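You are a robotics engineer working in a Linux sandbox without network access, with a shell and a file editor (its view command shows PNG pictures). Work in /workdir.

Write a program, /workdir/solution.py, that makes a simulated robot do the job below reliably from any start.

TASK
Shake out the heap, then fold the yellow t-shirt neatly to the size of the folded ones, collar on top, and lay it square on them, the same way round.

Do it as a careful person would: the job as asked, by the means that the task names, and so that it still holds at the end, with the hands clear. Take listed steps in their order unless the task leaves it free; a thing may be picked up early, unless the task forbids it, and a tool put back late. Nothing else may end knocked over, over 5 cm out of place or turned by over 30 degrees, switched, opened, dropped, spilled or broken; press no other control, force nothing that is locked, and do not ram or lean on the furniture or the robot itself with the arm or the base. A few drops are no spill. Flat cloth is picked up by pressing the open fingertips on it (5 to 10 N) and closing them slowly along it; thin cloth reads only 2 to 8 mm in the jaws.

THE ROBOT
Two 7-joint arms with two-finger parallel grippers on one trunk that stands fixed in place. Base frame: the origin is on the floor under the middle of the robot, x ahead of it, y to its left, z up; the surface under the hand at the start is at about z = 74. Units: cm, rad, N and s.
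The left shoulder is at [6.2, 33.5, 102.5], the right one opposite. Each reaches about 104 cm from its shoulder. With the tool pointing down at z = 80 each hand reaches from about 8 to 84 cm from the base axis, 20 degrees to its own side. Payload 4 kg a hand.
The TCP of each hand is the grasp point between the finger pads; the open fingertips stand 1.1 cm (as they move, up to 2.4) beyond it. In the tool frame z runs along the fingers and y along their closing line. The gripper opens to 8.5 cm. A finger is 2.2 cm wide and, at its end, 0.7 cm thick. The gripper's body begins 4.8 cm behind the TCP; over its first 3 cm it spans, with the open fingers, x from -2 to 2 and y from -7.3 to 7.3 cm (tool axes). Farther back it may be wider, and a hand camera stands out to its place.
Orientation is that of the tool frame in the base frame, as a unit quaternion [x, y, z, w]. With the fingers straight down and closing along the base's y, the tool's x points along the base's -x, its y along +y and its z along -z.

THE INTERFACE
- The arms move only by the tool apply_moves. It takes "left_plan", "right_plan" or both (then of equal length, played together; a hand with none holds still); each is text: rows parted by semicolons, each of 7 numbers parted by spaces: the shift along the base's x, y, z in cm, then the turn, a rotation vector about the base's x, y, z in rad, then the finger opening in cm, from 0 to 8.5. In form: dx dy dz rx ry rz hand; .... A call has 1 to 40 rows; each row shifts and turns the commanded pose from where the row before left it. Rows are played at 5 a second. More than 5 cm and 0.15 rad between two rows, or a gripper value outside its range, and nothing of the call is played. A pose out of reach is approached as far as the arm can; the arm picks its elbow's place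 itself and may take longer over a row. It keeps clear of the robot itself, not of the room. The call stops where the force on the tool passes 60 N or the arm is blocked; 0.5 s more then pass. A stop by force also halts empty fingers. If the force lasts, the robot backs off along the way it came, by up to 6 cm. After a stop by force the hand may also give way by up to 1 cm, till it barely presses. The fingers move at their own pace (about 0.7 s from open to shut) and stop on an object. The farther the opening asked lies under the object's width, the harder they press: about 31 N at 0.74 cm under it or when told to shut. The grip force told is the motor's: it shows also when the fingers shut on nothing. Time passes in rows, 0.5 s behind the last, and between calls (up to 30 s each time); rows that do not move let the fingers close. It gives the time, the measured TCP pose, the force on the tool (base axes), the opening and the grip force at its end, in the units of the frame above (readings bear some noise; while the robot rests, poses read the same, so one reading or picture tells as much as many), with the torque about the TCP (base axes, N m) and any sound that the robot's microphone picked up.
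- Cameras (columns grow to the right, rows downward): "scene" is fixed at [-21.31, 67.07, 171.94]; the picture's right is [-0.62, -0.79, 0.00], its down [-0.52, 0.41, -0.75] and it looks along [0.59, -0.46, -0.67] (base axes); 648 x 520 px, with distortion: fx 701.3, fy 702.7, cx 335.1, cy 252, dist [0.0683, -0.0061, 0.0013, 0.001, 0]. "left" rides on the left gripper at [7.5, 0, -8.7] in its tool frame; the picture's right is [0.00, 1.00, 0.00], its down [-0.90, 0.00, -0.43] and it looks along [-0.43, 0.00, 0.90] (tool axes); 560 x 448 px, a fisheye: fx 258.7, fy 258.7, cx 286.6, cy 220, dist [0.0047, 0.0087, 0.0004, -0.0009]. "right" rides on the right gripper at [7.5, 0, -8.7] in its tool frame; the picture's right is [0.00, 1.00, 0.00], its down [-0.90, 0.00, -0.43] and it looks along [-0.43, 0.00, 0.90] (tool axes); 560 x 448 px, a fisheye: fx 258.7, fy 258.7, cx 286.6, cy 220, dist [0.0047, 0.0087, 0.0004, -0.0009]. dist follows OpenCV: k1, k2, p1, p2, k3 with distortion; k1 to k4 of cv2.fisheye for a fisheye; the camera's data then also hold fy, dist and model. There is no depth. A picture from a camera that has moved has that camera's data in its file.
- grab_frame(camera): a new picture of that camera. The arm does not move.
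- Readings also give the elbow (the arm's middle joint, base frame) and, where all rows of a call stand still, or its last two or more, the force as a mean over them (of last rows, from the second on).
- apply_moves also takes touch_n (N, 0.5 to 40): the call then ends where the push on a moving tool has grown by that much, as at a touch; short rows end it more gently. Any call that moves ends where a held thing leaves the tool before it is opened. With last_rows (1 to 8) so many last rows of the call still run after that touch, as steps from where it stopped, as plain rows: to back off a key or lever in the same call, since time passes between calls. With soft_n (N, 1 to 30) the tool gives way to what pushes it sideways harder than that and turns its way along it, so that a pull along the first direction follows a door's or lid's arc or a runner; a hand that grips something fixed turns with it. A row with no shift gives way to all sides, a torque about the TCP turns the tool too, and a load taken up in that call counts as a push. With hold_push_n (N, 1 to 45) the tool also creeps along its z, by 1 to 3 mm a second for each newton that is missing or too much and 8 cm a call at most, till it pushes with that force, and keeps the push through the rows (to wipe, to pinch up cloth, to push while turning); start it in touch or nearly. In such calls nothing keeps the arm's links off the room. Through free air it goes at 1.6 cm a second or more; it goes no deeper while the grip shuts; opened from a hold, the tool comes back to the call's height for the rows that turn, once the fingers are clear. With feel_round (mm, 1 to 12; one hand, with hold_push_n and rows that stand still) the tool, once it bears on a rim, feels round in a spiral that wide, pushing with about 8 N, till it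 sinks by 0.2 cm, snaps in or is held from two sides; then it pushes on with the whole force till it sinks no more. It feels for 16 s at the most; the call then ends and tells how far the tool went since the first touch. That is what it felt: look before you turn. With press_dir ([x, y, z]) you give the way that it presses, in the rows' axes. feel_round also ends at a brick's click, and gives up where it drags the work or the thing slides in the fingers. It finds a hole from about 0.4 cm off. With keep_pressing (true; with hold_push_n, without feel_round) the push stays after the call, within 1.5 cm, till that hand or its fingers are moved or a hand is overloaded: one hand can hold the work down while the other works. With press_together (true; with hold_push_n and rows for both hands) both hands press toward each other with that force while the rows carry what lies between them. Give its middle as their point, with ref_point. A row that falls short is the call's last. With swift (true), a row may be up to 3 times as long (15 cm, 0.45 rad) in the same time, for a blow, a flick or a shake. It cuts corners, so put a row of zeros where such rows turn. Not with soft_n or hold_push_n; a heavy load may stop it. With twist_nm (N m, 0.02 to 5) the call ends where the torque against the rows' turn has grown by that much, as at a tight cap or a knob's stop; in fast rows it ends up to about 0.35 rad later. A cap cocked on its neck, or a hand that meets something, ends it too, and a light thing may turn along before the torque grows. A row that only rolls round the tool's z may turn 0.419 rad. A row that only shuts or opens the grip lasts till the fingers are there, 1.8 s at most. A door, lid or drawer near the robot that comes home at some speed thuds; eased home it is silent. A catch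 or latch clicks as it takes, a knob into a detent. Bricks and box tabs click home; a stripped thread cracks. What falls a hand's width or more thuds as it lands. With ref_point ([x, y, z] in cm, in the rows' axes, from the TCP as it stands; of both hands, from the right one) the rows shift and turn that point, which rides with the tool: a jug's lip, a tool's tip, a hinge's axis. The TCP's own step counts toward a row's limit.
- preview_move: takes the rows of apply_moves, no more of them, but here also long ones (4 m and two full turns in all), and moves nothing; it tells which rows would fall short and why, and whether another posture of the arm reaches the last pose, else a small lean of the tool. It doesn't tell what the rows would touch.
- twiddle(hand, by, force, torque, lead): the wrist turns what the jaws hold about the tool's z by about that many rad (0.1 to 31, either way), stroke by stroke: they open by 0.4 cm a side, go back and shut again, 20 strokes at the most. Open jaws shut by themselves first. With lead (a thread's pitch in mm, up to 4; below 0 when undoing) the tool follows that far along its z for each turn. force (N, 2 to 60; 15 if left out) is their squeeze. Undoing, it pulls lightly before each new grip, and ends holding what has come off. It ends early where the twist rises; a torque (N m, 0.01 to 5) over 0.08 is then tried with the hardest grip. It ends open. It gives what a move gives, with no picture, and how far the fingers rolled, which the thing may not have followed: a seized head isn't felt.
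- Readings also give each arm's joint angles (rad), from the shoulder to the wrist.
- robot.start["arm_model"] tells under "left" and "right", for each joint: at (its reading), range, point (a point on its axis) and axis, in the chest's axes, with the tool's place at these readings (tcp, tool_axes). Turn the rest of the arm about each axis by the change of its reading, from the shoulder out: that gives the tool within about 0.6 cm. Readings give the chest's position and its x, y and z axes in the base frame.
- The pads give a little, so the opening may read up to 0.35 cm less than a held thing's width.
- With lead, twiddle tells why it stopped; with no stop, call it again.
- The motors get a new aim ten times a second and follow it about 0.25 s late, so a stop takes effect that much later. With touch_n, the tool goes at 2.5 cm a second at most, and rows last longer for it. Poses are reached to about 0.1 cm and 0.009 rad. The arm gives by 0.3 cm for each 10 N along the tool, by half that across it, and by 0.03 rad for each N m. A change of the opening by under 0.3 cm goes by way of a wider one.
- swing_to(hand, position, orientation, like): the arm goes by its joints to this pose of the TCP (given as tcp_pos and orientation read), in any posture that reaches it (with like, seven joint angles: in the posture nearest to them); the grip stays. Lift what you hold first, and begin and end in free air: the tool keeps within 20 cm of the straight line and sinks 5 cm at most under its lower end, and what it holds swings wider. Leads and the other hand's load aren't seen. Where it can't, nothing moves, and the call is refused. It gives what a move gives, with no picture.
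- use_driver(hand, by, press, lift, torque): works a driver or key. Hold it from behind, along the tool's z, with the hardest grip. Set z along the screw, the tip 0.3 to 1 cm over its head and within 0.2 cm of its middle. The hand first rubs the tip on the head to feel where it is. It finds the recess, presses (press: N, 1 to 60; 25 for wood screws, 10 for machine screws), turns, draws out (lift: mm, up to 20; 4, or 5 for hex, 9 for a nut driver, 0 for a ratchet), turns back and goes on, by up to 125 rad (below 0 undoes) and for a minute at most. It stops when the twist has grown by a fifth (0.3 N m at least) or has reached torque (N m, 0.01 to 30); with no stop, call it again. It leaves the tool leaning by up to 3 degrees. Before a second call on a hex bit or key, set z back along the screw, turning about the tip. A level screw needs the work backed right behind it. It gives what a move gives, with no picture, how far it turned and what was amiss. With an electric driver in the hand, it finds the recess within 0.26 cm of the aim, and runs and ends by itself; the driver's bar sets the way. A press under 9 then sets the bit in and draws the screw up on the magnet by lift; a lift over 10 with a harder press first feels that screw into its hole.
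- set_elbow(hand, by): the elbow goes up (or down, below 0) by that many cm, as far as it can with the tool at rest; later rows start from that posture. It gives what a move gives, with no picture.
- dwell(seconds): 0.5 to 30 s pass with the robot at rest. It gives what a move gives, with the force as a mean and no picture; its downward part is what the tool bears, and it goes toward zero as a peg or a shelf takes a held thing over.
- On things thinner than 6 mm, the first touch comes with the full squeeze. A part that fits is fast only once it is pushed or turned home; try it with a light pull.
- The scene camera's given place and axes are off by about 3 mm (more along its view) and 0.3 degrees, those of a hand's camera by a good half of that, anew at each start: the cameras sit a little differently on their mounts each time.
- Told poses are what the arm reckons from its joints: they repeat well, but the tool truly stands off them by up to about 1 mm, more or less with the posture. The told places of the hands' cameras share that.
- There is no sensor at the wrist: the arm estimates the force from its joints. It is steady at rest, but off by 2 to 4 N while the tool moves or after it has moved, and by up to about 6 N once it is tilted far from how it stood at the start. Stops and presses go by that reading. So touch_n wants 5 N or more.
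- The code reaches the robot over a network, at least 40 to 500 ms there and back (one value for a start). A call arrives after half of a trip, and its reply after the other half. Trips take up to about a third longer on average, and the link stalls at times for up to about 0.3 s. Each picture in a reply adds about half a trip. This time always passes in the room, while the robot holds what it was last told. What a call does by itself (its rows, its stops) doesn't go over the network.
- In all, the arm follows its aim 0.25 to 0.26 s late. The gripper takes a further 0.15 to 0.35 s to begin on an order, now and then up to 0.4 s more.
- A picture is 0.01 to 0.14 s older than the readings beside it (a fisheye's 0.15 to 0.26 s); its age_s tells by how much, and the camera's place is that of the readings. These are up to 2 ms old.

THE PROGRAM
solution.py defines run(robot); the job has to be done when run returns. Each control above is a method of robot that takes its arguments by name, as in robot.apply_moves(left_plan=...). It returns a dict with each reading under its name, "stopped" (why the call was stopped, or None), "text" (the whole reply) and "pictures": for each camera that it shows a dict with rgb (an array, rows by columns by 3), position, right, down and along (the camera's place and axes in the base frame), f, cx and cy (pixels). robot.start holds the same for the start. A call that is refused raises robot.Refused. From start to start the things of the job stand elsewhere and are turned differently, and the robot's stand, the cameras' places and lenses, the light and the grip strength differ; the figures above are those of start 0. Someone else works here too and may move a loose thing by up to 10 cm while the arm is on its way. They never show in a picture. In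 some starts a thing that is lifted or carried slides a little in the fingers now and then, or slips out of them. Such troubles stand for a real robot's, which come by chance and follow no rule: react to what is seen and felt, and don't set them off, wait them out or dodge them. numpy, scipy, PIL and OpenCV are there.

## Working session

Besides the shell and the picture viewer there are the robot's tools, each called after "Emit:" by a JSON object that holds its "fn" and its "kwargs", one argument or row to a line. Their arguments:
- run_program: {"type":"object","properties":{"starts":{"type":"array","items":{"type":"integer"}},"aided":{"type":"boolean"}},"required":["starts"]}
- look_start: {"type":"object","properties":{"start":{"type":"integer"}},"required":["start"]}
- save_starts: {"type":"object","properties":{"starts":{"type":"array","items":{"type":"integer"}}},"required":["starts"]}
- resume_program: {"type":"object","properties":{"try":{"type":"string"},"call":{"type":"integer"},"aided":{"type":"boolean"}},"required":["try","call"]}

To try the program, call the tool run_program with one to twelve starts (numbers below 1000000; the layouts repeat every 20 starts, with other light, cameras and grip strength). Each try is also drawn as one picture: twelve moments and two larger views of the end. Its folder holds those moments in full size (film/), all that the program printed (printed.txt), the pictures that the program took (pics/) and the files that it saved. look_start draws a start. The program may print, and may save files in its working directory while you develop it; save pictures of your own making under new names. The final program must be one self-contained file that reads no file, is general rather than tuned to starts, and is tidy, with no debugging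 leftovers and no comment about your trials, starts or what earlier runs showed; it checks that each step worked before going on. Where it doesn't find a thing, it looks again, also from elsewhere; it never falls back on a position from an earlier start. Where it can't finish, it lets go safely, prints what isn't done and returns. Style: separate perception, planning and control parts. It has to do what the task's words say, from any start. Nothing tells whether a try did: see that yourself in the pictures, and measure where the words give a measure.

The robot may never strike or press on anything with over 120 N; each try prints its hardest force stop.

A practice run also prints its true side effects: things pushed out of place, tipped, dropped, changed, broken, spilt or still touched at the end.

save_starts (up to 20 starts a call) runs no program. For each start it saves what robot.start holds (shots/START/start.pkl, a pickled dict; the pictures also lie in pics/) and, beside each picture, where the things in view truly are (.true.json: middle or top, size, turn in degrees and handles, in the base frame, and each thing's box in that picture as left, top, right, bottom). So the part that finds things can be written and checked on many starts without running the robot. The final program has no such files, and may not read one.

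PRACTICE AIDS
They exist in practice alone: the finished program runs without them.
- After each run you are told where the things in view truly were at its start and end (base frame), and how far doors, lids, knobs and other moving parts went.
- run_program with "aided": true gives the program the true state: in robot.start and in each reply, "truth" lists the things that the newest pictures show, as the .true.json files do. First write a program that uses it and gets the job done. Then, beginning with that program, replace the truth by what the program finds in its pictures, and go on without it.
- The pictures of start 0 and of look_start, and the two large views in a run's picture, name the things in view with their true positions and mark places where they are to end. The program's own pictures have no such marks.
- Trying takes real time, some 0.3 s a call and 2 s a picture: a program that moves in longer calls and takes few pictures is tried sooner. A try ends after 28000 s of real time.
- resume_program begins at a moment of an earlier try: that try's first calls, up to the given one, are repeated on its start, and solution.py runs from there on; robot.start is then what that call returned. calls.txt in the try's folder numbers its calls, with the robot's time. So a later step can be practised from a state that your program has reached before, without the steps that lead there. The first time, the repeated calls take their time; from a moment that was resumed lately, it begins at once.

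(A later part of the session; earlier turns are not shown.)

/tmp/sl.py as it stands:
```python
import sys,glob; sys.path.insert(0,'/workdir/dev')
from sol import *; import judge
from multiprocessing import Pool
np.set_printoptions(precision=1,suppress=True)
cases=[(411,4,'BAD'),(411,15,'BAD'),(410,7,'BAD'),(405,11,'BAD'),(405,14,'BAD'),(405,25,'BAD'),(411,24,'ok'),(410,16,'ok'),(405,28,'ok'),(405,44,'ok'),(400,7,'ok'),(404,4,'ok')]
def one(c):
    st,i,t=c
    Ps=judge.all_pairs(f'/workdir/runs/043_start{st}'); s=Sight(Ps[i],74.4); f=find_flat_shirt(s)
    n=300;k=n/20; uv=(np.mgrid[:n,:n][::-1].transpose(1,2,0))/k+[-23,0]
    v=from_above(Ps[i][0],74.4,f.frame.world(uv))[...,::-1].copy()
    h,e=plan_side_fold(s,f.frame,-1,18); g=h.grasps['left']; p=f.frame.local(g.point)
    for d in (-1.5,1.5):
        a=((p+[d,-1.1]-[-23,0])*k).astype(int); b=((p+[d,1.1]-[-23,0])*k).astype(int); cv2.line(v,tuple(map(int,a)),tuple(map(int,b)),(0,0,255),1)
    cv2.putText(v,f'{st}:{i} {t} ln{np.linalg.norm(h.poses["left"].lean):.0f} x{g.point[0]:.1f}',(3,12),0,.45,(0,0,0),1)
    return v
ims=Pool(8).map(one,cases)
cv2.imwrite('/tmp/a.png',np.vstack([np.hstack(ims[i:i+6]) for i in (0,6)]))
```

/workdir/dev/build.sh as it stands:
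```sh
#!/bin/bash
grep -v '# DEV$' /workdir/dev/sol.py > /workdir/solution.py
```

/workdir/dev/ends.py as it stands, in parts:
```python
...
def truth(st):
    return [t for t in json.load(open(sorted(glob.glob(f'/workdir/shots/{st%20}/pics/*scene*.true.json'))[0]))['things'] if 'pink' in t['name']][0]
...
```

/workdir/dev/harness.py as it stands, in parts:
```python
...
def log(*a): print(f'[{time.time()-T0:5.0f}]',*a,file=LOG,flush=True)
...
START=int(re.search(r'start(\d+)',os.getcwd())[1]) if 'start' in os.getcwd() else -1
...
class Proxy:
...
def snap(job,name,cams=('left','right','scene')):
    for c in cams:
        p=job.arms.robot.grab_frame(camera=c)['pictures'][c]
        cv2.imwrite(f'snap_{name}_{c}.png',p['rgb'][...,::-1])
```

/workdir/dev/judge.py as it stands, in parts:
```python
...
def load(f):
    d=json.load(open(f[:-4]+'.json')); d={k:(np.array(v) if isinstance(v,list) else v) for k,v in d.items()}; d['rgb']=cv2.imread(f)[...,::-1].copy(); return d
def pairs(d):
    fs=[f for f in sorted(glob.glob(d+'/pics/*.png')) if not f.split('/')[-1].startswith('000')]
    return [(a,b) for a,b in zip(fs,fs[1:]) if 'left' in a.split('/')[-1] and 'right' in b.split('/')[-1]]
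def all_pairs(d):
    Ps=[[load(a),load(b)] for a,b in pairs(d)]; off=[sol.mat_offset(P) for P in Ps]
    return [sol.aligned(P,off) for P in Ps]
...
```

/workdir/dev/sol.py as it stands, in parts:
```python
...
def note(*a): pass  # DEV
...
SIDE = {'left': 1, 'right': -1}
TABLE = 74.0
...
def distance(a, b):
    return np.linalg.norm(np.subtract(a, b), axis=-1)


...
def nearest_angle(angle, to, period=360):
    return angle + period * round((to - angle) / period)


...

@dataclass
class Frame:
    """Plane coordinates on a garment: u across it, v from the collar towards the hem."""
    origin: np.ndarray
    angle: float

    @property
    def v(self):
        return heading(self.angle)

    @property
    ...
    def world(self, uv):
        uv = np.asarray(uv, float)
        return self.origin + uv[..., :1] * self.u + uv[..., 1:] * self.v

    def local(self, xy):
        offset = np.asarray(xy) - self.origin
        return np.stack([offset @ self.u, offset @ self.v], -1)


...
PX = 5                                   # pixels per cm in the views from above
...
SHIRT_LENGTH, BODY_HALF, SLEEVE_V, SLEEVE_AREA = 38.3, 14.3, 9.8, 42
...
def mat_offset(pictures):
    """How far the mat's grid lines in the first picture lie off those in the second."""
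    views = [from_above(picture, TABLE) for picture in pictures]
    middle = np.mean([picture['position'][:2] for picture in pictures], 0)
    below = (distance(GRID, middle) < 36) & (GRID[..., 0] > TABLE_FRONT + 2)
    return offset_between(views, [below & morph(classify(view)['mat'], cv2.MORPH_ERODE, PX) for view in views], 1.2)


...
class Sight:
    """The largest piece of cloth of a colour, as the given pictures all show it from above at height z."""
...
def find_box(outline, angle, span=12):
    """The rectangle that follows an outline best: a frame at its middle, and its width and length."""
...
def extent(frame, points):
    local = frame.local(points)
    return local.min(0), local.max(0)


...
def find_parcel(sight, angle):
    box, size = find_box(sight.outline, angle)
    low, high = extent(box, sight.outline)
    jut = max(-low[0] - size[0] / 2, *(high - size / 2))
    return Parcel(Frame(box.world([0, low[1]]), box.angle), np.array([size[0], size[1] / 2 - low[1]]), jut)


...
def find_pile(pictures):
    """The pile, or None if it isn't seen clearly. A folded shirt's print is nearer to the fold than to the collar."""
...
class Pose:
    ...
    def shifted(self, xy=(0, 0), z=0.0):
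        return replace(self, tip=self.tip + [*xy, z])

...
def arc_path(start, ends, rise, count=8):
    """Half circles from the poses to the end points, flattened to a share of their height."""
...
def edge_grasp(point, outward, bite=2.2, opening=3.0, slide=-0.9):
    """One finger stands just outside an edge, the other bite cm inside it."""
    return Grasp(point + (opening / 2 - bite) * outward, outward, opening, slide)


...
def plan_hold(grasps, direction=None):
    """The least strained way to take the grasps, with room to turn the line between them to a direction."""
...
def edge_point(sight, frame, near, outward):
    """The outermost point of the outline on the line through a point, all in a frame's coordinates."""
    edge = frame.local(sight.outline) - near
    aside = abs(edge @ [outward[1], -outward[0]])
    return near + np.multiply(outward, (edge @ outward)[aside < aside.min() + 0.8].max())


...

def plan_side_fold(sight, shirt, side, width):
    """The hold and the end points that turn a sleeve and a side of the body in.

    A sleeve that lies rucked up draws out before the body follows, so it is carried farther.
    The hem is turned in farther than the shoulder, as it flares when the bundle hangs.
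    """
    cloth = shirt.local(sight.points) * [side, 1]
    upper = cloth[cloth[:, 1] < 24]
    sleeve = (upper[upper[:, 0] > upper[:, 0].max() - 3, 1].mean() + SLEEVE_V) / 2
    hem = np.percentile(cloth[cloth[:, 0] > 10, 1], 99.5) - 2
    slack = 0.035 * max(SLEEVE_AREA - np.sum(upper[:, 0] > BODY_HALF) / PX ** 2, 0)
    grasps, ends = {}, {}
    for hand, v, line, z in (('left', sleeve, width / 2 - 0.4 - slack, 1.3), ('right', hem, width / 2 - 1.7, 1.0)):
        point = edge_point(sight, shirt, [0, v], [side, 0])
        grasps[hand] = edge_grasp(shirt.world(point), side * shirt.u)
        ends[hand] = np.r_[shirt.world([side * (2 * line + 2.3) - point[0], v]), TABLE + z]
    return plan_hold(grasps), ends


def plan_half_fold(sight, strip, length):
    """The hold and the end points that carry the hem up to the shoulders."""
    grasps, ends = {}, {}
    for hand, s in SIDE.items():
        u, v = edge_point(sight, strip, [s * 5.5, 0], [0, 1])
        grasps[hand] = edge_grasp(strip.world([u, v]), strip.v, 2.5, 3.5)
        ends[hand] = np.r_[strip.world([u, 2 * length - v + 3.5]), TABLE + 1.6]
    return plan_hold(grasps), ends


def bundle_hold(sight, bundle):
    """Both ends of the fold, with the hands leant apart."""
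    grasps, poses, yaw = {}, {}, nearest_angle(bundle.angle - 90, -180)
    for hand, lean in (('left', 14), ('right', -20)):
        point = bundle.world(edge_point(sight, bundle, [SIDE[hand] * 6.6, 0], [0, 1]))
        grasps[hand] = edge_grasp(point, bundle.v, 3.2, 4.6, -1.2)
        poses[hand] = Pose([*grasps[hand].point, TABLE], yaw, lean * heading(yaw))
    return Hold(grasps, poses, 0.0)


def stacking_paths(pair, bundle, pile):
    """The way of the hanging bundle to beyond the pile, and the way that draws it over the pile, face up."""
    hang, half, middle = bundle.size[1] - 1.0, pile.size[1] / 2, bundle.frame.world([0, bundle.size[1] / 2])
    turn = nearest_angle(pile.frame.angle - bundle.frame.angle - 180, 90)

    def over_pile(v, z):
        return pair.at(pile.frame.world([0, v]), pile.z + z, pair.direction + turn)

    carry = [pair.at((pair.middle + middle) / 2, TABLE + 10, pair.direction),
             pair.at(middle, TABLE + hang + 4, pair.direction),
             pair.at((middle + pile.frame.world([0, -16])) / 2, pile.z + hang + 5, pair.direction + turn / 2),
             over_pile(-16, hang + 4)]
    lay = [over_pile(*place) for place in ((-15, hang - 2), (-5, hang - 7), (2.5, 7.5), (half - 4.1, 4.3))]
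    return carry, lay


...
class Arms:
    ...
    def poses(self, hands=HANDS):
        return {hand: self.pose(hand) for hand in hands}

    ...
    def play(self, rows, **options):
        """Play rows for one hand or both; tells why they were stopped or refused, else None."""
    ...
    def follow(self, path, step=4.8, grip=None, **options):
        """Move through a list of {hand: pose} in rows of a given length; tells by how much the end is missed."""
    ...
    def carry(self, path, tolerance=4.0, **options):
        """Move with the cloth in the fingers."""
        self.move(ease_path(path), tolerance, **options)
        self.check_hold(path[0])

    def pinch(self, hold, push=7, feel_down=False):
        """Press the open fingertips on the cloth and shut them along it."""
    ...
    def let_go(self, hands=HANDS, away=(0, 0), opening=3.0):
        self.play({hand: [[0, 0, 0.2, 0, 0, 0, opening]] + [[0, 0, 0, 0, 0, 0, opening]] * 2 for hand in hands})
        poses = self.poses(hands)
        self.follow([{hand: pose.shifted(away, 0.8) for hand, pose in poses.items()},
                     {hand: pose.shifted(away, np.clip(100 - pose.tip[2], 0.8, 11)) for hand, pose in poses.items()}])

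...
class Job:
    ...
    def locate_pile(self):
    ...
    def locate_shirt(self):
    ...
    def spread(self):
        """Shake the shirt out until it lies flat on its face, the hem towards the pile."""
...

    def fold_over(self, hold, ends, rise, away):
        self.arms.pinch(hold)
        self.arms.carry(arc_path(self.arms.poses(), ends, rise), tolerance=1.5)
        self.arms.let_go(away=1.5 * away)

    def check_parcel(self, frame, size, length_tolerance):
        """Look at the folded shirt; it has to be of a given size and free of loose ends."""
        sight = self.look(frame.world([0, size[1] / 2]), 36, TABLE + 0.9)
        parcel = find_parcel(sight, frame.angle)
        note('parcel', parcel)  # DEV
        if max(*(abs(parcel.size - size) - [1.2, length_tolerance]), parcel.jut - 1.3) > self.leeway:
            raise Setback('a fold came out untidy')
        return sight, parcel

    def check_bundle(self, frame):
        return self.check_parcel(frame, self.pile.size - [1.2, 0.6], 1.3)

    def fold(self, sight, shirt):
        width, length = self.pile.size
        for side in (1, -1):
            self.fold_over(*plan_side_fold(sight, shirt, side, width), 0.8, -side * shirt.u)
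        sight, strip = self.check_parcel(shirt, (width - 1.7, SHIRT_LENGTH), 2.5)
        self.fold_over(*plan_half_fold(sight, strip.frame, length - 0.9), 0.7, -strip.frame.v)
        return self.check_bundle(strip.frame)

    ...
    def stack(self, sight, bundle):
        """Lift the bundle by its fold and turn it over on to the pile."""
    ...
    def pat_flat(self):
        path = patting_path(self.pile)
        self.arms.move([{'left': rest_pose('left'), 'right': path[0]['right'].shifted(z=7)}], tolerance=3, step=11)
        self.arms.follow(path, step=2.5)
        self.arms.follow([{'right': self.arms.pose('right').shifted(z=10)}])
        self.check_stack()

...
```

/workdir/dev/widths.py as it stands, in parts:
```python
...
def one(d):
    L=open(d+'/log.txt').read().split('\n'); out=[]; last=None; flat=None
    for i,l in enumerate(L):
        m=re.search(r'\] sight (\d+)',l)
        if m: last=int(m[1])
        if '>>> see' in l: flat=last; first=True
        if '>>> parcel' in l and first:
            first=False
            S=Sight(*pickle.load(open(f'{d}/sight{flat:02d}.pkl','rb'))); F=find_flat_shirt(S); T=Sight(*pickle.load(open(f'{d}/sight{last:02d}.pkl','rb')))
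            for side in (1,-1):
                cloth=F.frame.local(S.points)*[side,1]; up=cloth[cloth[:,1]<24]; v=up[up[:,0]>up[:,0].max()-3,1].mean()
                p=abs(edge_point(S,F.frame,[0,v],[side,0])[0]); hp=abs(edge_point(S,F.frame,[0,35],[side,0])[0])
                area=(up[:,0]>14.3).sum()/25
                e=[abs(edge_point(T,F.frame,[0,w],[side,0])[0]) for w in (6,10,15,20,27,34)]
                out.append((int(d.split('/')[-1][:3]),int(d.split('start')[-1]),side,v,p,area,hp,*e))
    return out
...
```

```bash
cd /workdir; python3 - <<'EOF'
p='dev/sol.py'; s=open(p).read()
old=s[s.index('def plan_side_fold('):s.index('def bundle_hold(')]
new='''def plan_side_fold(sight, shirt, side, width):
    """The hold and the end points that turn a sleeve and a side of the body in.

    A sleeve's edge runs aslant, so the bite counts from its innermost point under the finger.
    A sleeve that lies rucked up draws out before the body follows, so it is carried farther.
    The hem is turned in farther than the shoulder, as it flares when the bundle hangs.
    """
    cloth = shirt.local(sight.points) * [side, 1]
    upper = cloth[cloth[:, 1] < 24]
    sleeve = (upper[upper[:, 0] > upper[:, 0].max() - 3, 1].mean() + SLEEVE_V) / 2
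    hem = np.percentile(cloth[cloth[:, 0] > 10, 1], 99.5) - 2
    slack = 0.035 * max(SLEEVE_AREA - np.sum(upper[:, 0] > BODY_HALF) / PX ** 2, 0)
    grasps, ends = {}, {}
    for hand, v, span, line, z in (('left', sleeve, 1.9, width / 2 - 0.4 - slack, 1.3),
                                   ('right', hem, 0, width / 2 - 1.3, 1.0)):
        u = min((edge_point(sight, shirt, [0, at], [side, 0])[0] for at in (v, v + span)), key=abs)
        grasps[hand] = edge_grasp(shirt.world([u, v]), side * shirt.u)
        ends[hand] = np.r_[shirt.world([side * (2 * line + 2.3) - u, v]), TABLE + z]
    return Fold(plan_hold(grasps), ends, 0.8, -side * shirt.u)


def plan_half_fold(sight, strip, length):
    """The hold and the end points that carry the hem up to the shoulders."""
    grasps, ends = {}, {}
    for hand, s in SIDE.items():
        u, v = edge_point(sight, strip, [s * 5.5, 0], [0, 1])
        grasps[hand] = edge_grasp(strip.world([u, v]), strip.v, 2.5, 3.5)
        ends[hand] = np.r_[strip.world([u, 2 * length - v + 3.5]), TABLE + 1.6]
    return Fold(plan_hold(grasps), ends, 0.7, -strip.v)


'''
new='''@dataclass
class Fold:
    """The hold on an edge, the points it is carried to, how high it is carried, and the way it goes."""
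    hold: Hold
    ends: dict
    rise: float
    way: np.ndarray


'''+new.replace('The hold and the end points that turn a sleeve','The fold that turns a sleeve').replace('The hold and the end points that carry the hem','The fold that carries the hem')
s=s.replace(old,new)
old=s[s.index('    def fold_over('):s.index('    def check_parcel(')]
new='''    def fold_over(self, plan, sight, *details, tries=3):
        """Plan a fold and make it; if the fingers miss the edge, look again and take hold anew."""
        fold = plan(sight, *details)
        try:
            self.arms.pinch(fold.hold)
        except Setback:
            if tries == 1:
                raise
            note('setback', 'missed')  # DEV
            self.arms.let_go()
            return self.fold_over(plan, self.locate_shirt(), *details, tries=tries - 1)
        self.arms.carry(arc_path(self.arms.poses(), fold.ends, fold.rise), tolerance=1.5)
        self.arms.let_go(away=1.5 * fold.way)

'''
s=s.replace(old,new)
s=s.replace('''self.fold_over(*plan_side_fold(sight, shirt, side, width), 0.8, -side * shirt.u)''','''self.fold_over(plan_side_fold, sight, shirt, side, width)''')
s=s.replace('''self.fold_over(*plan_half_fold(sight, strip.frame, length - 0.9), 0.7, -strip.frame.v)''','''self.fold_over(plan_half_fold, sight, strip.frame, length - 0.9)''')
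s=s.replace('(width - 1.7, SHIRT_LENGTH)','(width - 1.5, SHIRT_LENGTH)').replace('self.pile.size - [1.2, 0.6]','self.pile.size - [1.1, 0.6]')
open(p,'w').write(s)
EOF
sed -i 's/h,e=plan_side_fold(s,f.frame,-1,18);/h=plan_side_fold(s,f.frame,-1,18).hold;/' /tmp/sl.py; python3 /tmp/sl.py
for c in 411:15 410:7 405:11 405:14; do st=${c%:*}; i=${c#*:}; echo $c $(grep grab_frame runs/043_start$st/calls.txt | sed -n "$((2*i+1))p"); done
cat > solution.py <<'EOF'
import sys; sys.path.insert(0,'/workdir/dev')
from harness import *
import judge
def run(robot):
    job=sol.Job(Proxy(robot))
    Ps=judge.all_pairs(f'/workdir/runs/043_start{START}')
    job.pile=sol.find_pile(Ps[0])
    job.arms.camera_offsets=[sol.mat_offset([judge.load(a),judge.load(b)]) for a,b in judge.pairs(f'/workdir/runs/043_start{START}')[:5]]
    try:
        sight,bundle=job.fold(*job.spread())
        job.locate_pile(); job.stack(sight,bundle); job.pat_flat()
    except sol.Setback as s:
        log('SETBACK',s)
EOF
```

```text
411:15 208 488.9 s grab_frame
410:7 87 169.2 s grab_frame
405:11 141 319.9 s grab_frame
405:14 185 412.4 s grab_frame
```

View /tmp/a.png

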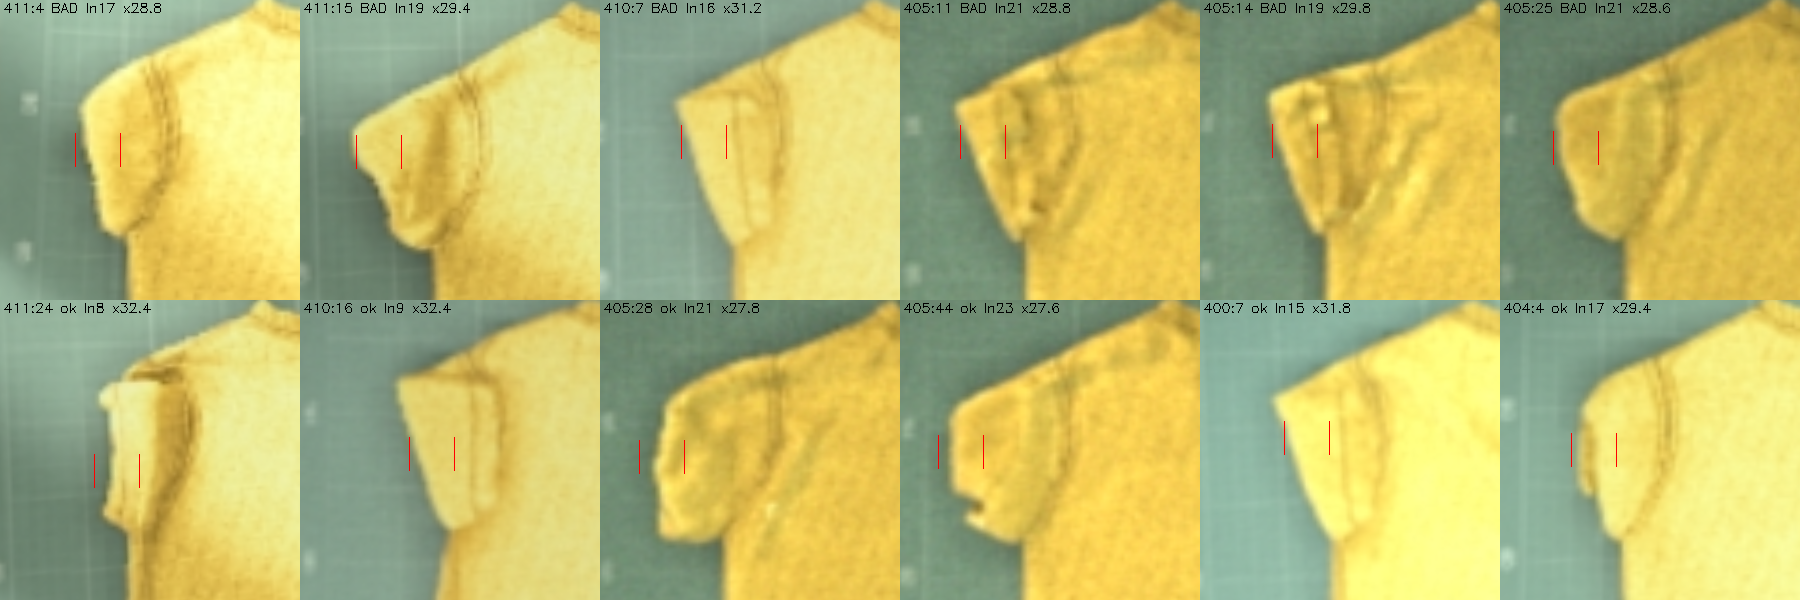

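Emit:
{"fn": "resume_program", "kwargs": {
  "try": "043_start411",
  "call": 45
}}

```text
start 411: the program ran to its end; ended at 242 s after 61 calls; force stops 0; side effects: none; picture: runs/045_start411/film.png
truly, at the start (base frame, cm): yellow t-shirt middle [44.2, 14.8, 77.1], its own corners (two of the hem, then the upper outer ends) [[50.1, 15.0, 74.2], [49.3, 10.1, 74.1], [45.1, 5.3, 74.1], [41.7, 17.1, 74.1]], the middle of its top edge [45.9, 10.8, 77.6], 20% lying open; folded pink t-shirt middle [44.4, -25.9, 77.0], turned -72.0 degrees; folded blue t-shirt middle [44.7, -24.9, 75.0], turned -74.0 degrees
truly, at the end (base frame, cm): yellow t-shirt middle [43.2, -25.5, 79.2], its own corners (two of the hem, then the upper outer ends) [[50.3, -18.8, 79.0], [52.5, -26.5, 78.5], [48.0, -31.6, 79.5], [44.0, -25.5, 79.2]], the middle of its top edge [53.0, -22.0, 78.2], 29% lying open; folded pink t-shirt middle [44.4, -25.9, 77.0], turned -72.0 degrees; folded blue t-shirt middle [44.7, -24.9, 75.0], turned -74.0 degrees
```

Emit:
{"fn": "resume_program", "kwargs": {
  "try": "043_start410",
  "call": 86
}}

```text
start 410: the program ran to its end; ended at 250 s after 45 calls; force stops 0; side effects: none; picture: runs/046_start410/film.png
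truly, at the start (base frame, cm): yellow t-shirt middle [45.1, 14.6, 77.4], its own corners (two of the hem, then the upper outer ends) [[54.8, 17.8, 74.3], [45.6, 18.1, 74.1], [38.3, 21.8, 74.4], [48.6, 5.1, 74.1]], the middle of its top edge [35.7, 10.6, 75.1], 23% lying open; folded pink t-shirt middle [43.9, -23.6, 77.0], turned -53.0 degrees; folded blue t-shirt middle [43.8, -23.3, 75.0], turned -55.0 degrees
truly, at the end (base frame, cm): yellow t-shirt middle [41.3, -24.1, 79.4], its own corners (two of the hem, then the upper outer ends) [[43.4, -15.8, 79.2], [51.9, -22.3, 78.8], [46.1, -19.8, 79.1], [38.2, -19.0, 78.9]], the middle of its top edge [47.7, -16.1, 78.3], 29% lying open; folded pink t-shirt middle [43.9, -23.6, 77.0], turned -53.0 degrees; folded blue t-shirt middle [43.8, -23.3, 75.0], turned -55.0 degrees
```

```bash
cd /workdir; for r in 045_start411 046_start410; do grep -E ">>>|SETBACK" runs/$r/log.txt | cut -c1-200; grep -E "fold_over" runs/$r/log.txt | sed -E 's/ e\[[^]]*\] q[^ ]*//g' | grep pinch | grep -E " o0\." | cut -c8-190; done
```

```text
[   11] >>> see 1125 Flat(frame=Frame(origin=array([44.8, 35.4]), angle=272.17525086466816), overlap=np.float64(0.9640943006270362), flaw=np.float64(0.0), face_up=False)
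[   83] >>> setback missed
[  163] >>> parcel Parcel(frame=Frame(origin=array([45. , 35.2]), angle=np.float64(271.67525086466816)), size=array([16.8, 38.3]), jut=np.float64(0.38745193156414004))
[  223] >>> parcel Parcel(frame=Frame(origin=array([44.7, 34.9]), angle=np.float64(272.67525086466816)), size=array([17.1, 18.6]), jut=np.float64(0.2707148373255297))
[  228] >>> pile (Frame(origin=array([ 44.2, -25.7]), angle=np.float64(-162.3445151592328)), array([17.8, 19.7]), np.float64(77.57039247458974))
[  366] >>> error 1.28 0.9 0
[  436] >>> error 1.39 0.73 0
 #7 t=121.3 pinch/fold_over/fold l:[62.6 25.9 74.1] y-268 ln[0 0] F[1 2 5] o0.29 g24 r:[58.9 -0.6 74.1] y-88 ln[0 0] F[2 1 7] o0.29 g24 
 #14 t=133.7 pinch/fold_over/fold l:[29.6 24.8 74.5] y-268 ln[-1 17] F[-4  1  4] o0.0 g19 r:[33.5 -0.8 74.4] y-88 ln[-1 14] F[0 0 8] o0.23 g23 
 #23 t=148.6 pinch/fold_over/fold_over/fold l:[31.3 23.6 74.4] y-268 ln[ 0 12] F[-2 -2  6] o0.29 g24 r:[33.5 -1.1 74.3] y-88 ln[ 0 12] F[-3  0  7] o0.23 g24 
 #33 t=167.6 pinch/fold_over/fold l:[51.6 -1.7 74.5] y-178 ln[-19  -1] F[-2  1  7] o0.29 g24 r:[40.7 -1.7 74.5] y-178 ln[20  1] F[ 0 -2  6] o0.23 g24 
[  515] >>> see 1128 Flat(frame=Frame(origin=array([47.4, 36. ]), angle=269.1046538999235), overlap=np.float64(0.9651150572659453), flaw=np.float64(0.0), face_up=False)
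[  595] >>> parcel Parcel(frame=Frame(origin=array([47.1, 35.7]), angle=np.float64(269.6046538999235)), size=array([16.4, 38.6]), jut=np.float64(0.5984998933432468))
[  654] >>> parcel Parcel(frame=Frame(origin=array([48.3, 35.6]), angle=np.float64(264.6046538999235)), size=array([17.3, 19.2]), jut=np.float64(0.3008878323671915))
[  657] >>> pile (Frame(origin=array([ 43.7, -23.7]), angle=np.float64(-143.42651523927935)), array([17.9, 20. ]), np.float64(77.56802617332768))
[  744] >>> error 2.63 0.86 8
[  744] SETBACK the shirt does not lie square on the pile
 #7 t=182.1 pinch/fold_over/fold l:[63.3 24.9 74.3] y-271 ln[1 0] F[ 1 -1  6] o0.16 g40 r:[60.3 -0.4 74.1] y-91 ln[0 0] F[2 1 6] o0.2 g39 
 #14 t=193.5 pinch/fold_over/fold l:[32.2 26.7 74.6] y-271 ln[ 0 16] F[2 0 9] o0.28 g40 r:[33.9 -0.4 74.2] y-91 ln[1 6] F[-3 -3  6] o0.24 g4 
 #15 t=196.8 tighten/pinch/fold_over/fold r:[33.8 -0.4 74.3] y-91 ln[1 6] F[ 1 -2  0] o0.16 g40 
 #25 t=212.0 pinch/fold_over/fold l:[52.5 -1.4 74.6] y-181 ln[-19   0] F[ 0 -1  6] o0.24 g40 r:[41.5 -1.2 74.5] y-180 ln[20  0] F[-1  2  8] o0.28 g40 
```

```bash
cd /workdir; cat > /tmp/pl.py <<'EOF'
import sys,glob; sys.path.insert(0,'/workdir/dev')
from sol import *; import judge, ends
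from multiprocessing import Pool
np.set_printoptions(precision=1,suppress=True,linewidth=200)
def one(d):
    st=int(d.split('start')[-1]); T=ends.truth(st); F=Frame(np.array(T['centre'][:2]),T['yaw']+270); out=[]
    try: Ps=judge.all_pairs(d)
    except Exception as e: return out
    last=-5
    for i,P in enumerate(Ps):
        z=P[0]['position'][2]; y=(P[0]['position'][1]+P[1]['position'][1])/2
        if z>125 or y>0: continue
        s=Sight(P,79.3)
        if not(s.area>150 and distance(s.points.mean(0),F.origin)<6) or i==last+1 or i<2: continue
        last=i
        box,size=find_box(s.outline,F.angle); lo,hi=extent(F,s.outline)
        b=find_parcel(Sight(Ps[i-2],74.9),-90)
        out.append([int(d.split('/')[-1][:3]),st%20,T['yaw'],*F.origin,*F.local(box.origin),box.angle-F.angle,*(lo+[9,9.95]),*(hi-[9,9.95]),nearest_angle(b.frame.angle,-90)+90,*b.size])
    return out
if __name__=='__main__':
    R=np.array([r for o in Pool(8).map(one,[d for r in sys.argv[1:] for d in sorted(glob.glob(f'/workdir/runs/{r}_*'))]) for r in o])
    np.save('/tmp/pl.npy',R); print('run lay yaw x y | du dv dang | lo hi | bundle ang, size')
    for r in R[np.argsort(R[:,2])]: print(' '.join(f'{x:5.0f}' for x in r[:5]),'|',' '.join(f'{x:4.1f}' for x in r[5:]))
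EOF
python3 /tmp/pl.py 038 041 042 043 045 046; grep -n "stack" runs/046_start410/log.txt | cut -c8-260
```

```text
run lay yaw x y | du dv dang | lo hi | bundle ang, size
   38    15  -120    40   -25 |  0.5 -0.7 -2.5  0.3 -1.4  1.1 -0.8  2.0 17.5 19.4
   38     6  -116    42   -29 |  0.5 -0.2 -3.0  0.6 -1.1  1.2  0.0  5.5 17.6 18.3
   41     6  -116    42   -29 |  0.3 -0.0  2.0  0.4 -0.6  0.1 -0.3  0.0 17.6 19.8
   43     6  -116    42   -29 | -0.1  0.3 -1.5  0.5 -0.3 -0.4  0.0 -3.5 16.5 19.7
   43     1  -115    43   -24 |  0.4 -0.6 -3.5  0.0 -1.1  0.7 -0.6  0.0 15.6 19.2
   43     5  -113    45   -26 | -0.1 -0.0 -2.0  0.1 -0.6  0.8  0.2 -1.5 16.4 19.4
   43     5  -113    45   -26 | -0.5 -0.5 -1.5 -0.5 -1.5  0.3 -0.4  1.5 16.3 19.3
   38     5  -113    45   -26 |  0.2 -0.1 -1.5  0.5 -0.8  0.8 -0.3 -1.5 17.5 19.7
   43     0  -110    41   -27 |  0.0  0.3  5.0 -0.7 -0.7 -0.3  0.4 -1.5 16.8 19.9
   38    12  -105    44   -29 |  0.2 -0.1  2.0 -0.6 -0.5  1.1 -0.4 -1.5 17.6 20.3
   43     9  -102    46   -24 | -0.4  0.3  0.0  0.4 -0.1 -0.0  0.3 -1.0 16.5 19.3
   43     8   -93    45   -29 | -0.3  0.7  1.0  0.2  0.2 -0.1  0.4  0.0 16.2 19.0
   38     8   -93    45   -29 | -0.0  0.2  4.0 -0.8 -0.4  0.7  0.5  5.0 18.3 19.4
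   43     4   -81    46   -23 | -0.1  0.4 -4.5  0.3 -0.8 -0.1  0.7  0.0 16.4 19.0
   38     4   -81    46   -23 |  0.1 -0.2  1.0 -0.2 -1.4 -0.2 -0.2 -2.5 16.7 19.2
   42     4   -81    46   -23 | -0.5 -0.3 -1.5 -0.3 -0.8 -0.9 -0.4  1.5 16.2 18.7
   42     4   -81    46   -23 | -0.1  0.3  1.5 -0.4 -0.7 -0.2  0.3 -1.0 16.8 19.1
   42     4   -81    46   -23 |  0.6 -0.4  1.5 -0.1 -1.3  1.4 -0.0  0.0 16.8 19.2
   41    19   -75    46   -28 |  0.2 -0.2 -1.5  0.4 -0.7  0.3 -0.3 -3.0 16.4 19.7
   42    11   -72    44   -26 | -0.5  0.3 -0.5 -0.6 -0.5 -0.2  0.2 -3.0 17.2 19.2
   43    11   -72    44   -26 | -1.3  0.1  0.5 -1.3 -1.0 -1.5  0.4 -2.0 16.8 18.7
   42    11   -72    44   -26 |  0.1  0.0  4.5 -1.1 -0.9  1.5  0.1 -2.5 18.3 19.4
   42    11   -72    44   -26 | -0.2  0.2  0.0 -1.1 -0.9  0.3  0.6 -1.5 18.2 19.1
   45    11   -72    44   -26 | -1.3  0.3 -0.5 -1.4 -0.4 -1.2  0.4  2.5 17.1 18.6
   41    11   -72    44   -26 |  0.0 -0.8 -6.0 -1.1 -1.7  1.2 -0.4  3.0 17.1 19.1
   38    11   -72    44   -26 | -0.8  0.1  2.5 -1.2 -0.8 -0.4  0.2  0.0 16.4 19.0
   42    18   -71    46   -22 | -0.2  0.0 -1.0 -0.6 -1.0 -0.0  0.2 -3.0 16.5 19.1
   42    18   -71    46   -22 |  0.3 -0.2 -2.0  0.5 -1.0  0.7  0.1 -1.5 16.2 18.9
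   38    18   -71    46   -22 | -1.3  1.1  1.5 -1.1  0.4 -1.2  0.9  4.0 16.8 18.7
   41    18   -71    46   -22 |  0.1 -0.4 -2.0 -0.8 -1.3  0.1 -0.2  5.0 16.9 19.5
   42    18   -71    46   -22 | -0.9 -0.1  0.5 -0.6 -0.5 -1.0 -0.6  0.0 16.2 19.6
   41     3   -69    43   -26 |  0.4 -0.0  1.0 -0.1 -0.5  1.3 -0.3 -2.0 16.5 19.2
   43     3   -69    43   -26 | -0.3  0.6  1.0  0.3 -0.3 -0.3  0.3  2.5 16.1 19.7
   43     7   -69    43   -30 |  0.0 -0.4 -6.0 -0.0 -1.2  0.3  0.1  3.0 16.8 19.4
   38     7   -69    43   -30 | -0.0 -0.1 -2.0 -0.1 -1.0  0.6  0.1 -1.5 17.0 18.9
   41     7   -69    43   -30 |  0.0  0.1 -3.5 -0.9 -0.9  1.0  0.4  1.5 18.2 19.0
   41    14   -67    46   -28 |  0.6  0.1 -5.5  0.2 -1.3  1.2  0.4  0.0 16.8 19.0
   41    14   -67    46   -28 |  0.7 -0.3 -3.5 -0.4 -1.2  2.1 -0.2  2.0 17.3 19.8
   41    17   -63    46   -22 |  0.4 -0.1 -1.5  0.3 -1.0  0.6 -0.2  0.0 16.8 19.6
   38    17   -63    46   -22 |  0.6 -0.0 -1.0  0.2 -0.1  1.8 -0.3  1.5 17.7 19.5
   38     2   -59    46   -27 |  0.5 -1.0 -3.0  0.2 -2.1  1.4 -0.1 -5.0 18.2 18.9
   38     2   -59    46   -27 |  0.7 -0.5 -5.5 -0.7 -1.2  2.4 -0.5 -2.0 19.4 19.7
   43     2   -59    46   -27 | -0.0 -0.4  1.0  0.3 -1.2  0.4 -0.5 -1.0 16.2 19.5
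   43     2   -59    46   -27 | -0.3  0.1  5.0 -0.3 -0.4 -0.6  0.0 -2.0 15.5 19.5
   43     2   -59    46   -27 |  0.0 -0.5  4.0  0.1 -1.6  0.7 -0.4  0.0 15.6 19.0
   41     2   -59    46   -27 | -0.4  0.8  3.5 -1.3  0.2 -0.3  0.6  2.5 17.3 19.3
   41     2   -59    46   -27 |  0.5  0.5 -1.5 -0.3 -0.1  1.7  0.2  0.0 17.0 19.6
   38    10   -53    44   -24 |  1.4 -0.1  0.5  0.4  0.0  2.2 -0.3  5.0 18.0 19.6
   42    10   -53    44   -24 | -0.9  0.5  8.0 -2.1 -0.7 -0.8  0.9  4.0 16.1 19.0
   41    10   -53    44   -24 | -0.8  0.7  8.0 -2.4 -0.4 -0.4  1.0  1.0 18.1 19.5
   41    10   -53    44   -24 |  0.5  0.1 -3.5 -1.4 -0.8  1.9  0.1  1.5 18.5 20.8
   42    10   -53    44   -24 | -0.4 -0.6 -2.5 -1.0 -1.2 -0.4 -0.7 -4.5 16.4 19.5
   41    10   -53    44   -24 | -0.2  0.3 -5.0  0.1 -0.4 -0.1  0.2 -3.0 16.2 19.7
   42    10   -53    44   -24 |  0.9 -0.2  4.0  0.7 -1.1  0.5 -0.1  4.5 15.3 19.6
   43    10   -53    44   -24 | -0.2  0.4  6.0 -0.5 -0.6 -0.5  0.3  5.5 15.7 19.1
   43    10   -53    44   -24 | -0.8  0.9 12.0 -1.4 -0.3 -1.4  1.5  0.0 15.8 19.2
   46    10   -53    44   -24 | -1.2  1.8  8.0 -1.9  0.4 -0.8  2.8 -5.0 17.2 19.2
68] #37 t=231.2 pinch/take_bundle/stack l:[53.3 17.9 74.4] y-185 ln[-14   1] F[-3  0 11] o4.64 g2 e[ 39  27 127] q0.2,0.9,-0.1,-0.3 r:[40.1 18.1 74.3] y-185 ln[20 -1] F[-2  0  6] o4.72 g1 e[ 21  -3 127] q1.1,0.9,-0.1,-1.7 
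78] #38 t=233.4 pinch/take_bundle/stack l:[53.4 19.  74.8] y-185 ln[-14   1] F[-1  0  6] o0.76 g30 e[ 39  28 128] q0.2,0.9,-0.1,-0.2 r:[40.3 19.1 74.6] y-185 ln[20 -1] F[-1 -4 12] o0.56 g40 e[ 22  -2 127] q1.1,1.0,-0.1,-1.7 
08] #39 t=239.6 stack l:[52.1 -8.9 99.4] y-53 ln[ 11 -11] F[-1 -1  0] o0.68 g28 e[ 21  16 138] q0.9,0.6,0.3,-2.8 r:[ 60.7 -19.   99. ] y-54 ln[-10  11] F[-2  1 -3] o0.52 g40 e[ 39 -40 128] q-0.2,0.9,-1.0,1.7 
29] #40 t=243.2 stack l:[ 34.5 -22.4  81.9] y-53 ln[-15 -26] F[-2  0  0] o0.68 g27 e[ 28  11 131] q0.8,0.8,-0.1,-2.6 r:[ 43.4 -32.1  81.9] y-53 ln[-5 13] F[ 0 -1 -2] o0.52 g40 e[ 26 -56 131] q-0.8,0.8,-1.1,1.7 
35] #41 t=244.4 let_go/stack l:[ 34.6 -22.4  82.1] y-53 ln[-15 -26] F[-3  0 -1] o3.48 g0 e[ 28  11 131] q0.8,0.8,-0.1,-2.6 r:[ 43.4 -32.1  82. ] y-53 ln[-5 13] F[-1  0 -2] o3.52 g0 e[ 26 -57 131] q-0.8,0.8,-1.1,1.7 
40] #42 t=245.8 let_go/stack l:[ 33.3 -23.3  93.1] y-53 ln[-15 -26] F[-2  0  1] o3.48 g0 e[ 24  13 135] q0.9,0.7,-0.0,-2.8 r:[ 42.1 -33.   93. ] y-53 ln[-5 13] F[ 0  0 -1] o3.52 g0 e[ 19 -55 136] q-1.0,0.7,-1.3,1.8 
42] #43 t=249.3 pictures/check_stack/stack l:[ 45.7  -5.6 110. ] y-180 ln[ 1 -1] F[-2  1  1] o8.53 g0 e[ 27  20 136] q0.6,0.6,-0.6,-0.9 r:[ 45.6 -33.6 109.9] y-180 ln[0 0] F[ 0 -1 -4] o8.53 g0 e[ 14 -34 144] q-0.0,0.2,-0.0,0.0 
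```

```bash
cd /workdir; tail -12 runs/046_start410/calls.txt; ls runs/046_start410 runs/046_start410/film; cat > solution.py <<'EOF'
import sys; sys.path.insert(0,'/workdir/dev')
from harness import *
def run(robot):
    job=sol.Job(Proxy(robot)); A=job.arms
    job.pile=sol.find_pile(pickle.load(open(sorted(glob.glob('/workdir/runs/046_start410/sight*.pkl'))[-2],'rb'))[0]); log(job.pile.frame)
    A.grip={h:0 for h in sol.HANDS}
    snap(job,'a')
    A.play({hand: [[0, 0, 0.2, 0, 0, 0, 3.5]] + [[0, 0, 0, 0, 0, 0, 3.5]] * 2 for hand in sol.HANDS})
    snap(job,'b')
    P=A.poses(); A.follow([{h:p.shifted(1.5*job.pile.frame.v,0.8) for h,p in P.items()}])
    snap(job,'c')
    A.follow([{h:p.shifted(1.5*job.pile.frame.v,5) for h,p in P.items()}])
    snap(job,'d')
EOF
```

```text
120 224.9 s grab_frame
121 228.4 s apply_moves
122 229.8 s apply_moves
123 231.2 s apply_moves
124 233.4 s apply_moves
125 239.6 s apply_moves
126 243.2 s apply_moves
127 244.4 s apply_moves
128 245.8 s apply_moves
129 249.3 s apply_moves
130 249.3 s grab_frame
131 249.5 s grab_frame
runs/046_start410:
calls.txt
film
film.png
log.txt
pics
printed.txt
sight00.pkl
sight01.pkl
sight02.pkl
sight03.pkl
sight04.pkl
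sight05.pkl
solution.py
top00.png
top01.png
top02.png
top03.png
top04.png
top05.png

runs/046_start410/film:
00_0s.png
01_20s.png
02_39s.png
03_52s.png
04_70s.png
05_91s.png
06_113s.png
07_134s.png
08_159s.png
09_179s.png
10_211s.png
11_250s.png
```

Emit:
{"fn": "resume_program", "kwargs": {
  "try": "046_start410",
  "call": 126
}}

```text
start 410: the program ran to its end; ended at 248 s after 15 calls; force stops 0; side effects: none; picture: runs/047_start410/film.png
truly, at the start (base frame, cm): yellow t-shirt middle [45.1, 14.6, 77.4], its own corners (two of the hem, then the upper outer ends) [[54.8, 17.8, 74.3], [45.6, 18.1, 74.1], [38.3, 21.8, 74.4], [48.6, 5.1, 74.1]], the middle of its top edge [35.7, 10.6, 75.1], 23% lying open; folded pink t-shirt middle [43.9, -23.6, 77.0], turned -53.0 degrees; folded blue t-shirt middle [43.8, -23.3, 75.0], turned -55.0 degrees
truly, at the end (base frame, cm): yellow t-shirt middle [41.3, -24.1, 79.4], its own corners (two of the hem, then the upper outer ends) [[43.4, -15.8, 79.2], [51.9, -22.3, 78.8], [46.1, -19.8, 79.1], [38.2, -19.1, 78.9]], the middle of its top edge [47.7, -16.1, 78.3], 29% lying open; folded pink t-shirt middle [43.9, -23.6, 77.0], turned -53.0 degrees; folded blue t-shirt middle [43.8, -23.3, 75.0], turned -55.0 degrees
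```

```bash
cd /workdir; cp dev/final_043.py solution.py; cd runs/047_start410; python3 -c "
import cv2,numpy as np
R=[np.hstack([cv2.resize(cv2.imread(f'snap_{n}_{c}.png'),(375,300),interpolation=cv2.INTER_AREA) for n in 'abcd']) for c in ('left','right')]
cv2.imwrite('/tmp/a.png',np.vstack(R))"
```

```text
(no output)
```

View /tmp/a.png

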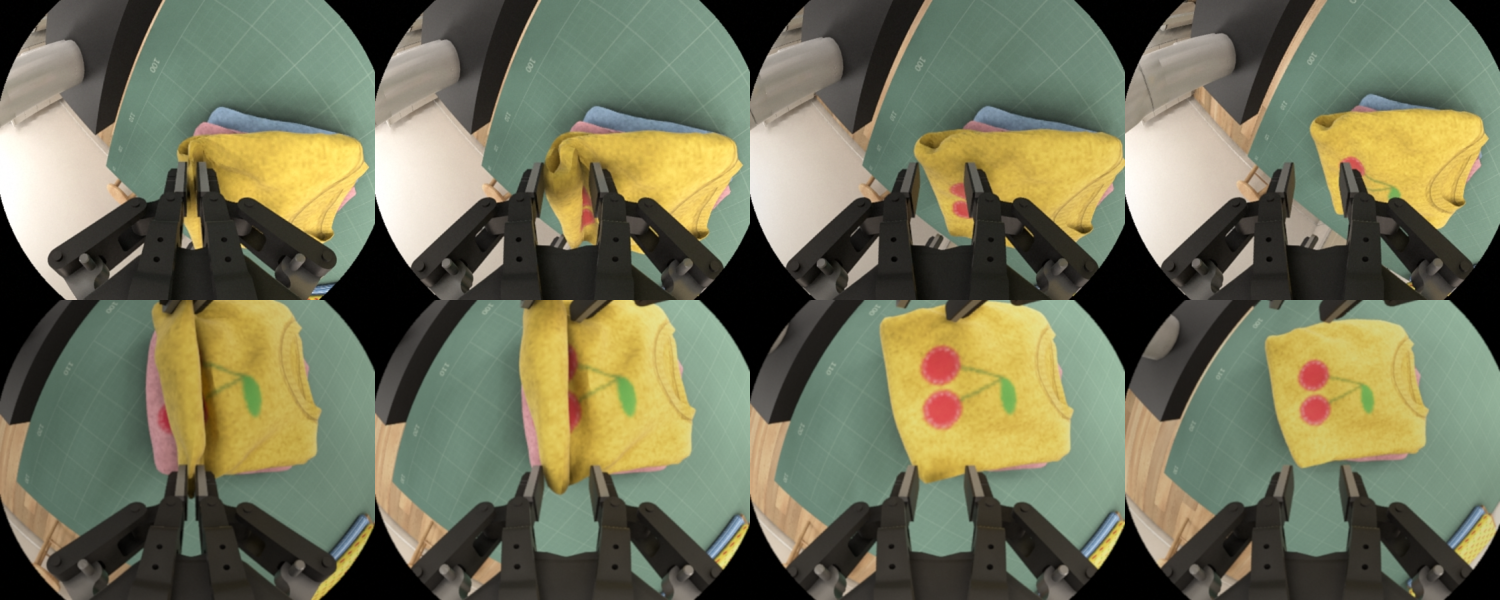

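```bash
cd /workdir; cat > /tmp/pl2.py <<'EOF'
import sys,glob,re,pickle; sys.path.insert(0,'/workdir/dev')
from sol import *
from multiprocessing import Pool
np.set_printoptions(precision=2,suppress=True,linewidth=200)
def nums(s): return np.array(s.split(),float)
def hands(l):
    m=re.findall(r'[lr]:\[([^\]]*)\] y(-?\d+) ln\[([^\]]*)\] F\[([^\]]*)\] o([\d.]+)',l)
    return [(nums(a),float(b),nums(c),float(e)) for a,b,c,d,e in m]
def one(d):
    try: L=open(d+'/log.txt').read().split('\n')
    except: return []
    out=[]; sights=[]
    for i,l in enumerate(L):
        m=re.search(r'\] sight (\d+)',l)
        if m: sights.append(int(m[1]))
        if re.search(r't=[\d.]+ stack l:',l) and 'let_go' in L[i+1]:
            try:
                lay=hands(l); j=i-2
                while 'tighten' in L[j]: j-=1
                grasp=hands(L[j]); carry=hands(L[i-1])
                n=next(int(re.search(r'\] sight (\d+)',x)[1]) for x in L[i:] if re.search(r'\] sight (\d+)',x))
                ld=lambda k: pickle.load(open(f'{d}/sight{k:02d}.pkl','rb'))
                pile=find_pile(ld(sights[-1])[0]) or find_pile(ld(sights[-2])[0]); 
                B=Sight(*ld(sights[-2])) if ld(sights[-2])[1]<76 else Sight(*ld(sights[-1])); b=find_parcel(B,-90)
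                s=Sight(ld(n)[0],79.3); box,size=find_box(s.outline,pile.frame.angle); F=pile.frame
                # fold edge and collar tips
                e=[edge_point(s,F,[u,0],[0,1])[1] for u in (-5,5)]
                depth=[edge_point(B,b.frame,[b.frame.local(g[0][:2])[0],0],[0,1])[1] for g in grasp]
                gv=[b.frame.local(g[0][:2])[1] for g in grasp]
                out.append([int(d.split('/')[-1][:3]),int(d.split('start')[-1]),F.angle,box.angle-F.angle,*F.local(box.origin),e[0]-e[1],lay[0][2]@F.v,lay[1][2]@F.v,carry[0][3],carry[1][3],gv[0]-gv[1],depth[0]-depth[1],nearest_angle(b.frame.angle,-90)+90])
            except Exception as x: pass
    return out
if __name__=='__main__':
    R=np.array([r for o in Pool(8).map(one,[d for r in sys.argv[1:] for d in sorted(glob.glob(f'/workdir/runs/{r}_*'))]) for r in o])
    np.save('/tmp/pl2.npy',R); print(len(R))
    y=R[:,3]; X={'leanL-R':R[:,7]-R[:,8],'openL-R':R[:,9]-R[:,10],'graspv':R[:,11],'edge':R[:,12],'bang':R[:,13],'pile':nearest_angle(0,0)+np.array([nearest_angle(a,-180) for a in R[:,2]]),'du':R[:,4],'foldskew':R[:,6]}
    for k,x in X.items(): print(k,'corr %.2f slope %.2f'%(np.corrcoef(x,y)[0,1],np.polyfit(x,y,1)[0]),'sd %.2f mean %.2f'%(x.std(),x.mean()))
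    A=np.c_[X['leanL-R'],X['openL-R'],X['graspv'],X['bang'],np.ones(len(y))]; c=np.linalg.lstsq(A,y,rcond=None)[0]; print(c,y.std(),(y-A@c).std())
    print(R[abs(y)>4.5].round(1))
EOF
python3 /tmp/pl2.py 038 041 042 045 046
```

```text
41
leanL-R corr 0.31 slope 0.08 sd 13.02 mean 10.17
openL-R corr 0.56 slope 18.53 sd 0.10 mean 0.03
graspv corr -0.60 slope -4.51 sd 0.45 mean 0.17
edge corr -0.50 slope -4.03 sd 0.41 mean -0.16
bang corr -0.04 slope -0.04 sd 3.01 mean 0.27
pile corr 0.20 slope 0.04 sd 17.74 mean -162.89
du corr -0.43 slope -2.59 sd 0.55 mean 0.02
foldskew corr 0.88 slope 5.31 sd 0.56 mean 0.08
[ 0.06 14.41 -3.5   0.19 -0.3 ] 3.351418320513269 2.144014183547093
[[  41.   351.  -162.3   -5.5    0.1   -0.7   -0.7    1.4   -1.7    0.5    0.7    0.5    0.1    3. ]
 [  41.   370.  -143.3    8.5   -0.8    0.7    1.3   26.2   -3.2    0.7    0.6   -0.9   -1.     1. ]
 [  42.    30.  -142.8    7.    -0.7    0.4    1.1   26.3   -3.9    0.6    0.6   -0.1   -0.4    4. ]
 [  42.    51.  -162.4    5.     0.1    0.1    0.6    0.4   -0.4    0.6    0.5    0.2    0.1   -2.5]
 [  46.   410.  -143.4    8.5   -1.1    1.6    1.9   27.5   -3.7    0.7    0.5   -1.    -1.3   -5. ]]
```

```bash
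cd /workdir; python3 - <<'EOF'
p='dev/sol.py'; s=open(p).read()
s=s.replace("turn = nearest_angle(pile.frame.angle - bundle.frame.angle - 180, 90)","turn = nearest_angle(pile.frame.angle - 90 - pair.direction, 90)")
open(p,'w').write(s)
EOF
cat > /tmp/pr.py <<'EOF'
import sys,glob; sys.path.insert(0,'/workdir/dev')
from sol import *; import judge, ends
from multiprocessing import Pool
np.set_printoptions(precision=1,suppress=True,linewidth=200)
def one(d):
    st=int(d.split('start')[-1]); T=ends.truth(st); F=Frame(np.array(T['centre'][:2]),T['yaw']+270)
    P=judge.all_pairs(d)[-1]; s=Sight(P,79.3)
    if not(s.area>150 and distance(s.points.mean(0),F.origin)<6): return None
    p=find_parcel(s,F.angle); L=p.frame.local(s.outline); pr=p.frame.local(np.vstack(s.prints))
    tips=[L[sg*L[:,0]>1][np.argmin(L[sg*L[:,0]>1][:,1]+0.02*(abs(L[sg*L[:,0]>1][:,0])-5)**2),0] for sg in (1,-1)]
    return [int(d.split('/')[-1][:3]),st,*pr.mean(0),np.mean(tips),*s.print_areas]
R=np.array([r for r in Pool(8).map(one,[d for r in sys.argv[1:] for d in sorted(glob.glob(f'/workdir/runs/{r}_*'))]) if r])
print(R[:,2:].mean(0),R[:,2:].std(0)); print(R[np.argsort(R[:,2])][[0,1,2,3,4,-5,-4,-3,-2,-1]]); print(np.corrcoef(R[:,2],R[:,4])[0,1], np.sort(R[:,4]))
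EOF
python3 /tmp/pr.py 038 041 042 043
```

```text
[ 0.1 16.5  0.3 15.4 15.2] [0.6 0.4 0.8 1.9 2.2]
[[ 38.  330.   -1.1  15.9   1.2  12.6  14.4]
 [ 43.  404.   -0.9  16.4  -0.6  15.1  13.4]
 [ 42.   50.   -0.6  16.8  -0.9  14.5  15.7]
 [ 43.  407.   -0.6  17.   -0.4  16.4  17. ]
 [ 38.  331.   -0.5  16.1   0.2  16.9  17.3]
 [ 41.  358.    0.9  16.1   1.5  15.6  13.4]
 [ 43.  408.    1.   16.8   0.6  15.5  17.2]
 [ 41.  350.    1.3  16.8   1.4  12.2  12.4]
 [ 42.   10.    1.4  16.6   1.5  15.   14.1]
 [ 38.  326.    1.5  15.4  -0.5  16.5  16.2]]
0.2766154805128814 [-1.1 -0.9 -0.9 -0.9 -0.7 -0.7 -0.6 -0.5 -0.5 -0.5 -0.5 -0.4 -0.4 -0.1 -0.1 -0.   0.   0.1  0.2  0.2  0.2  0.3  0.4  0.4  0.4  0.4  0.5  0.5  0.5  0.6  0.6  0.6  0.6  0.6  0.7  0.8  0.9  0.9  0.9
  1.   1.   1.2  1.4  1.5  1.5  1.8  1.9  2. ]
```

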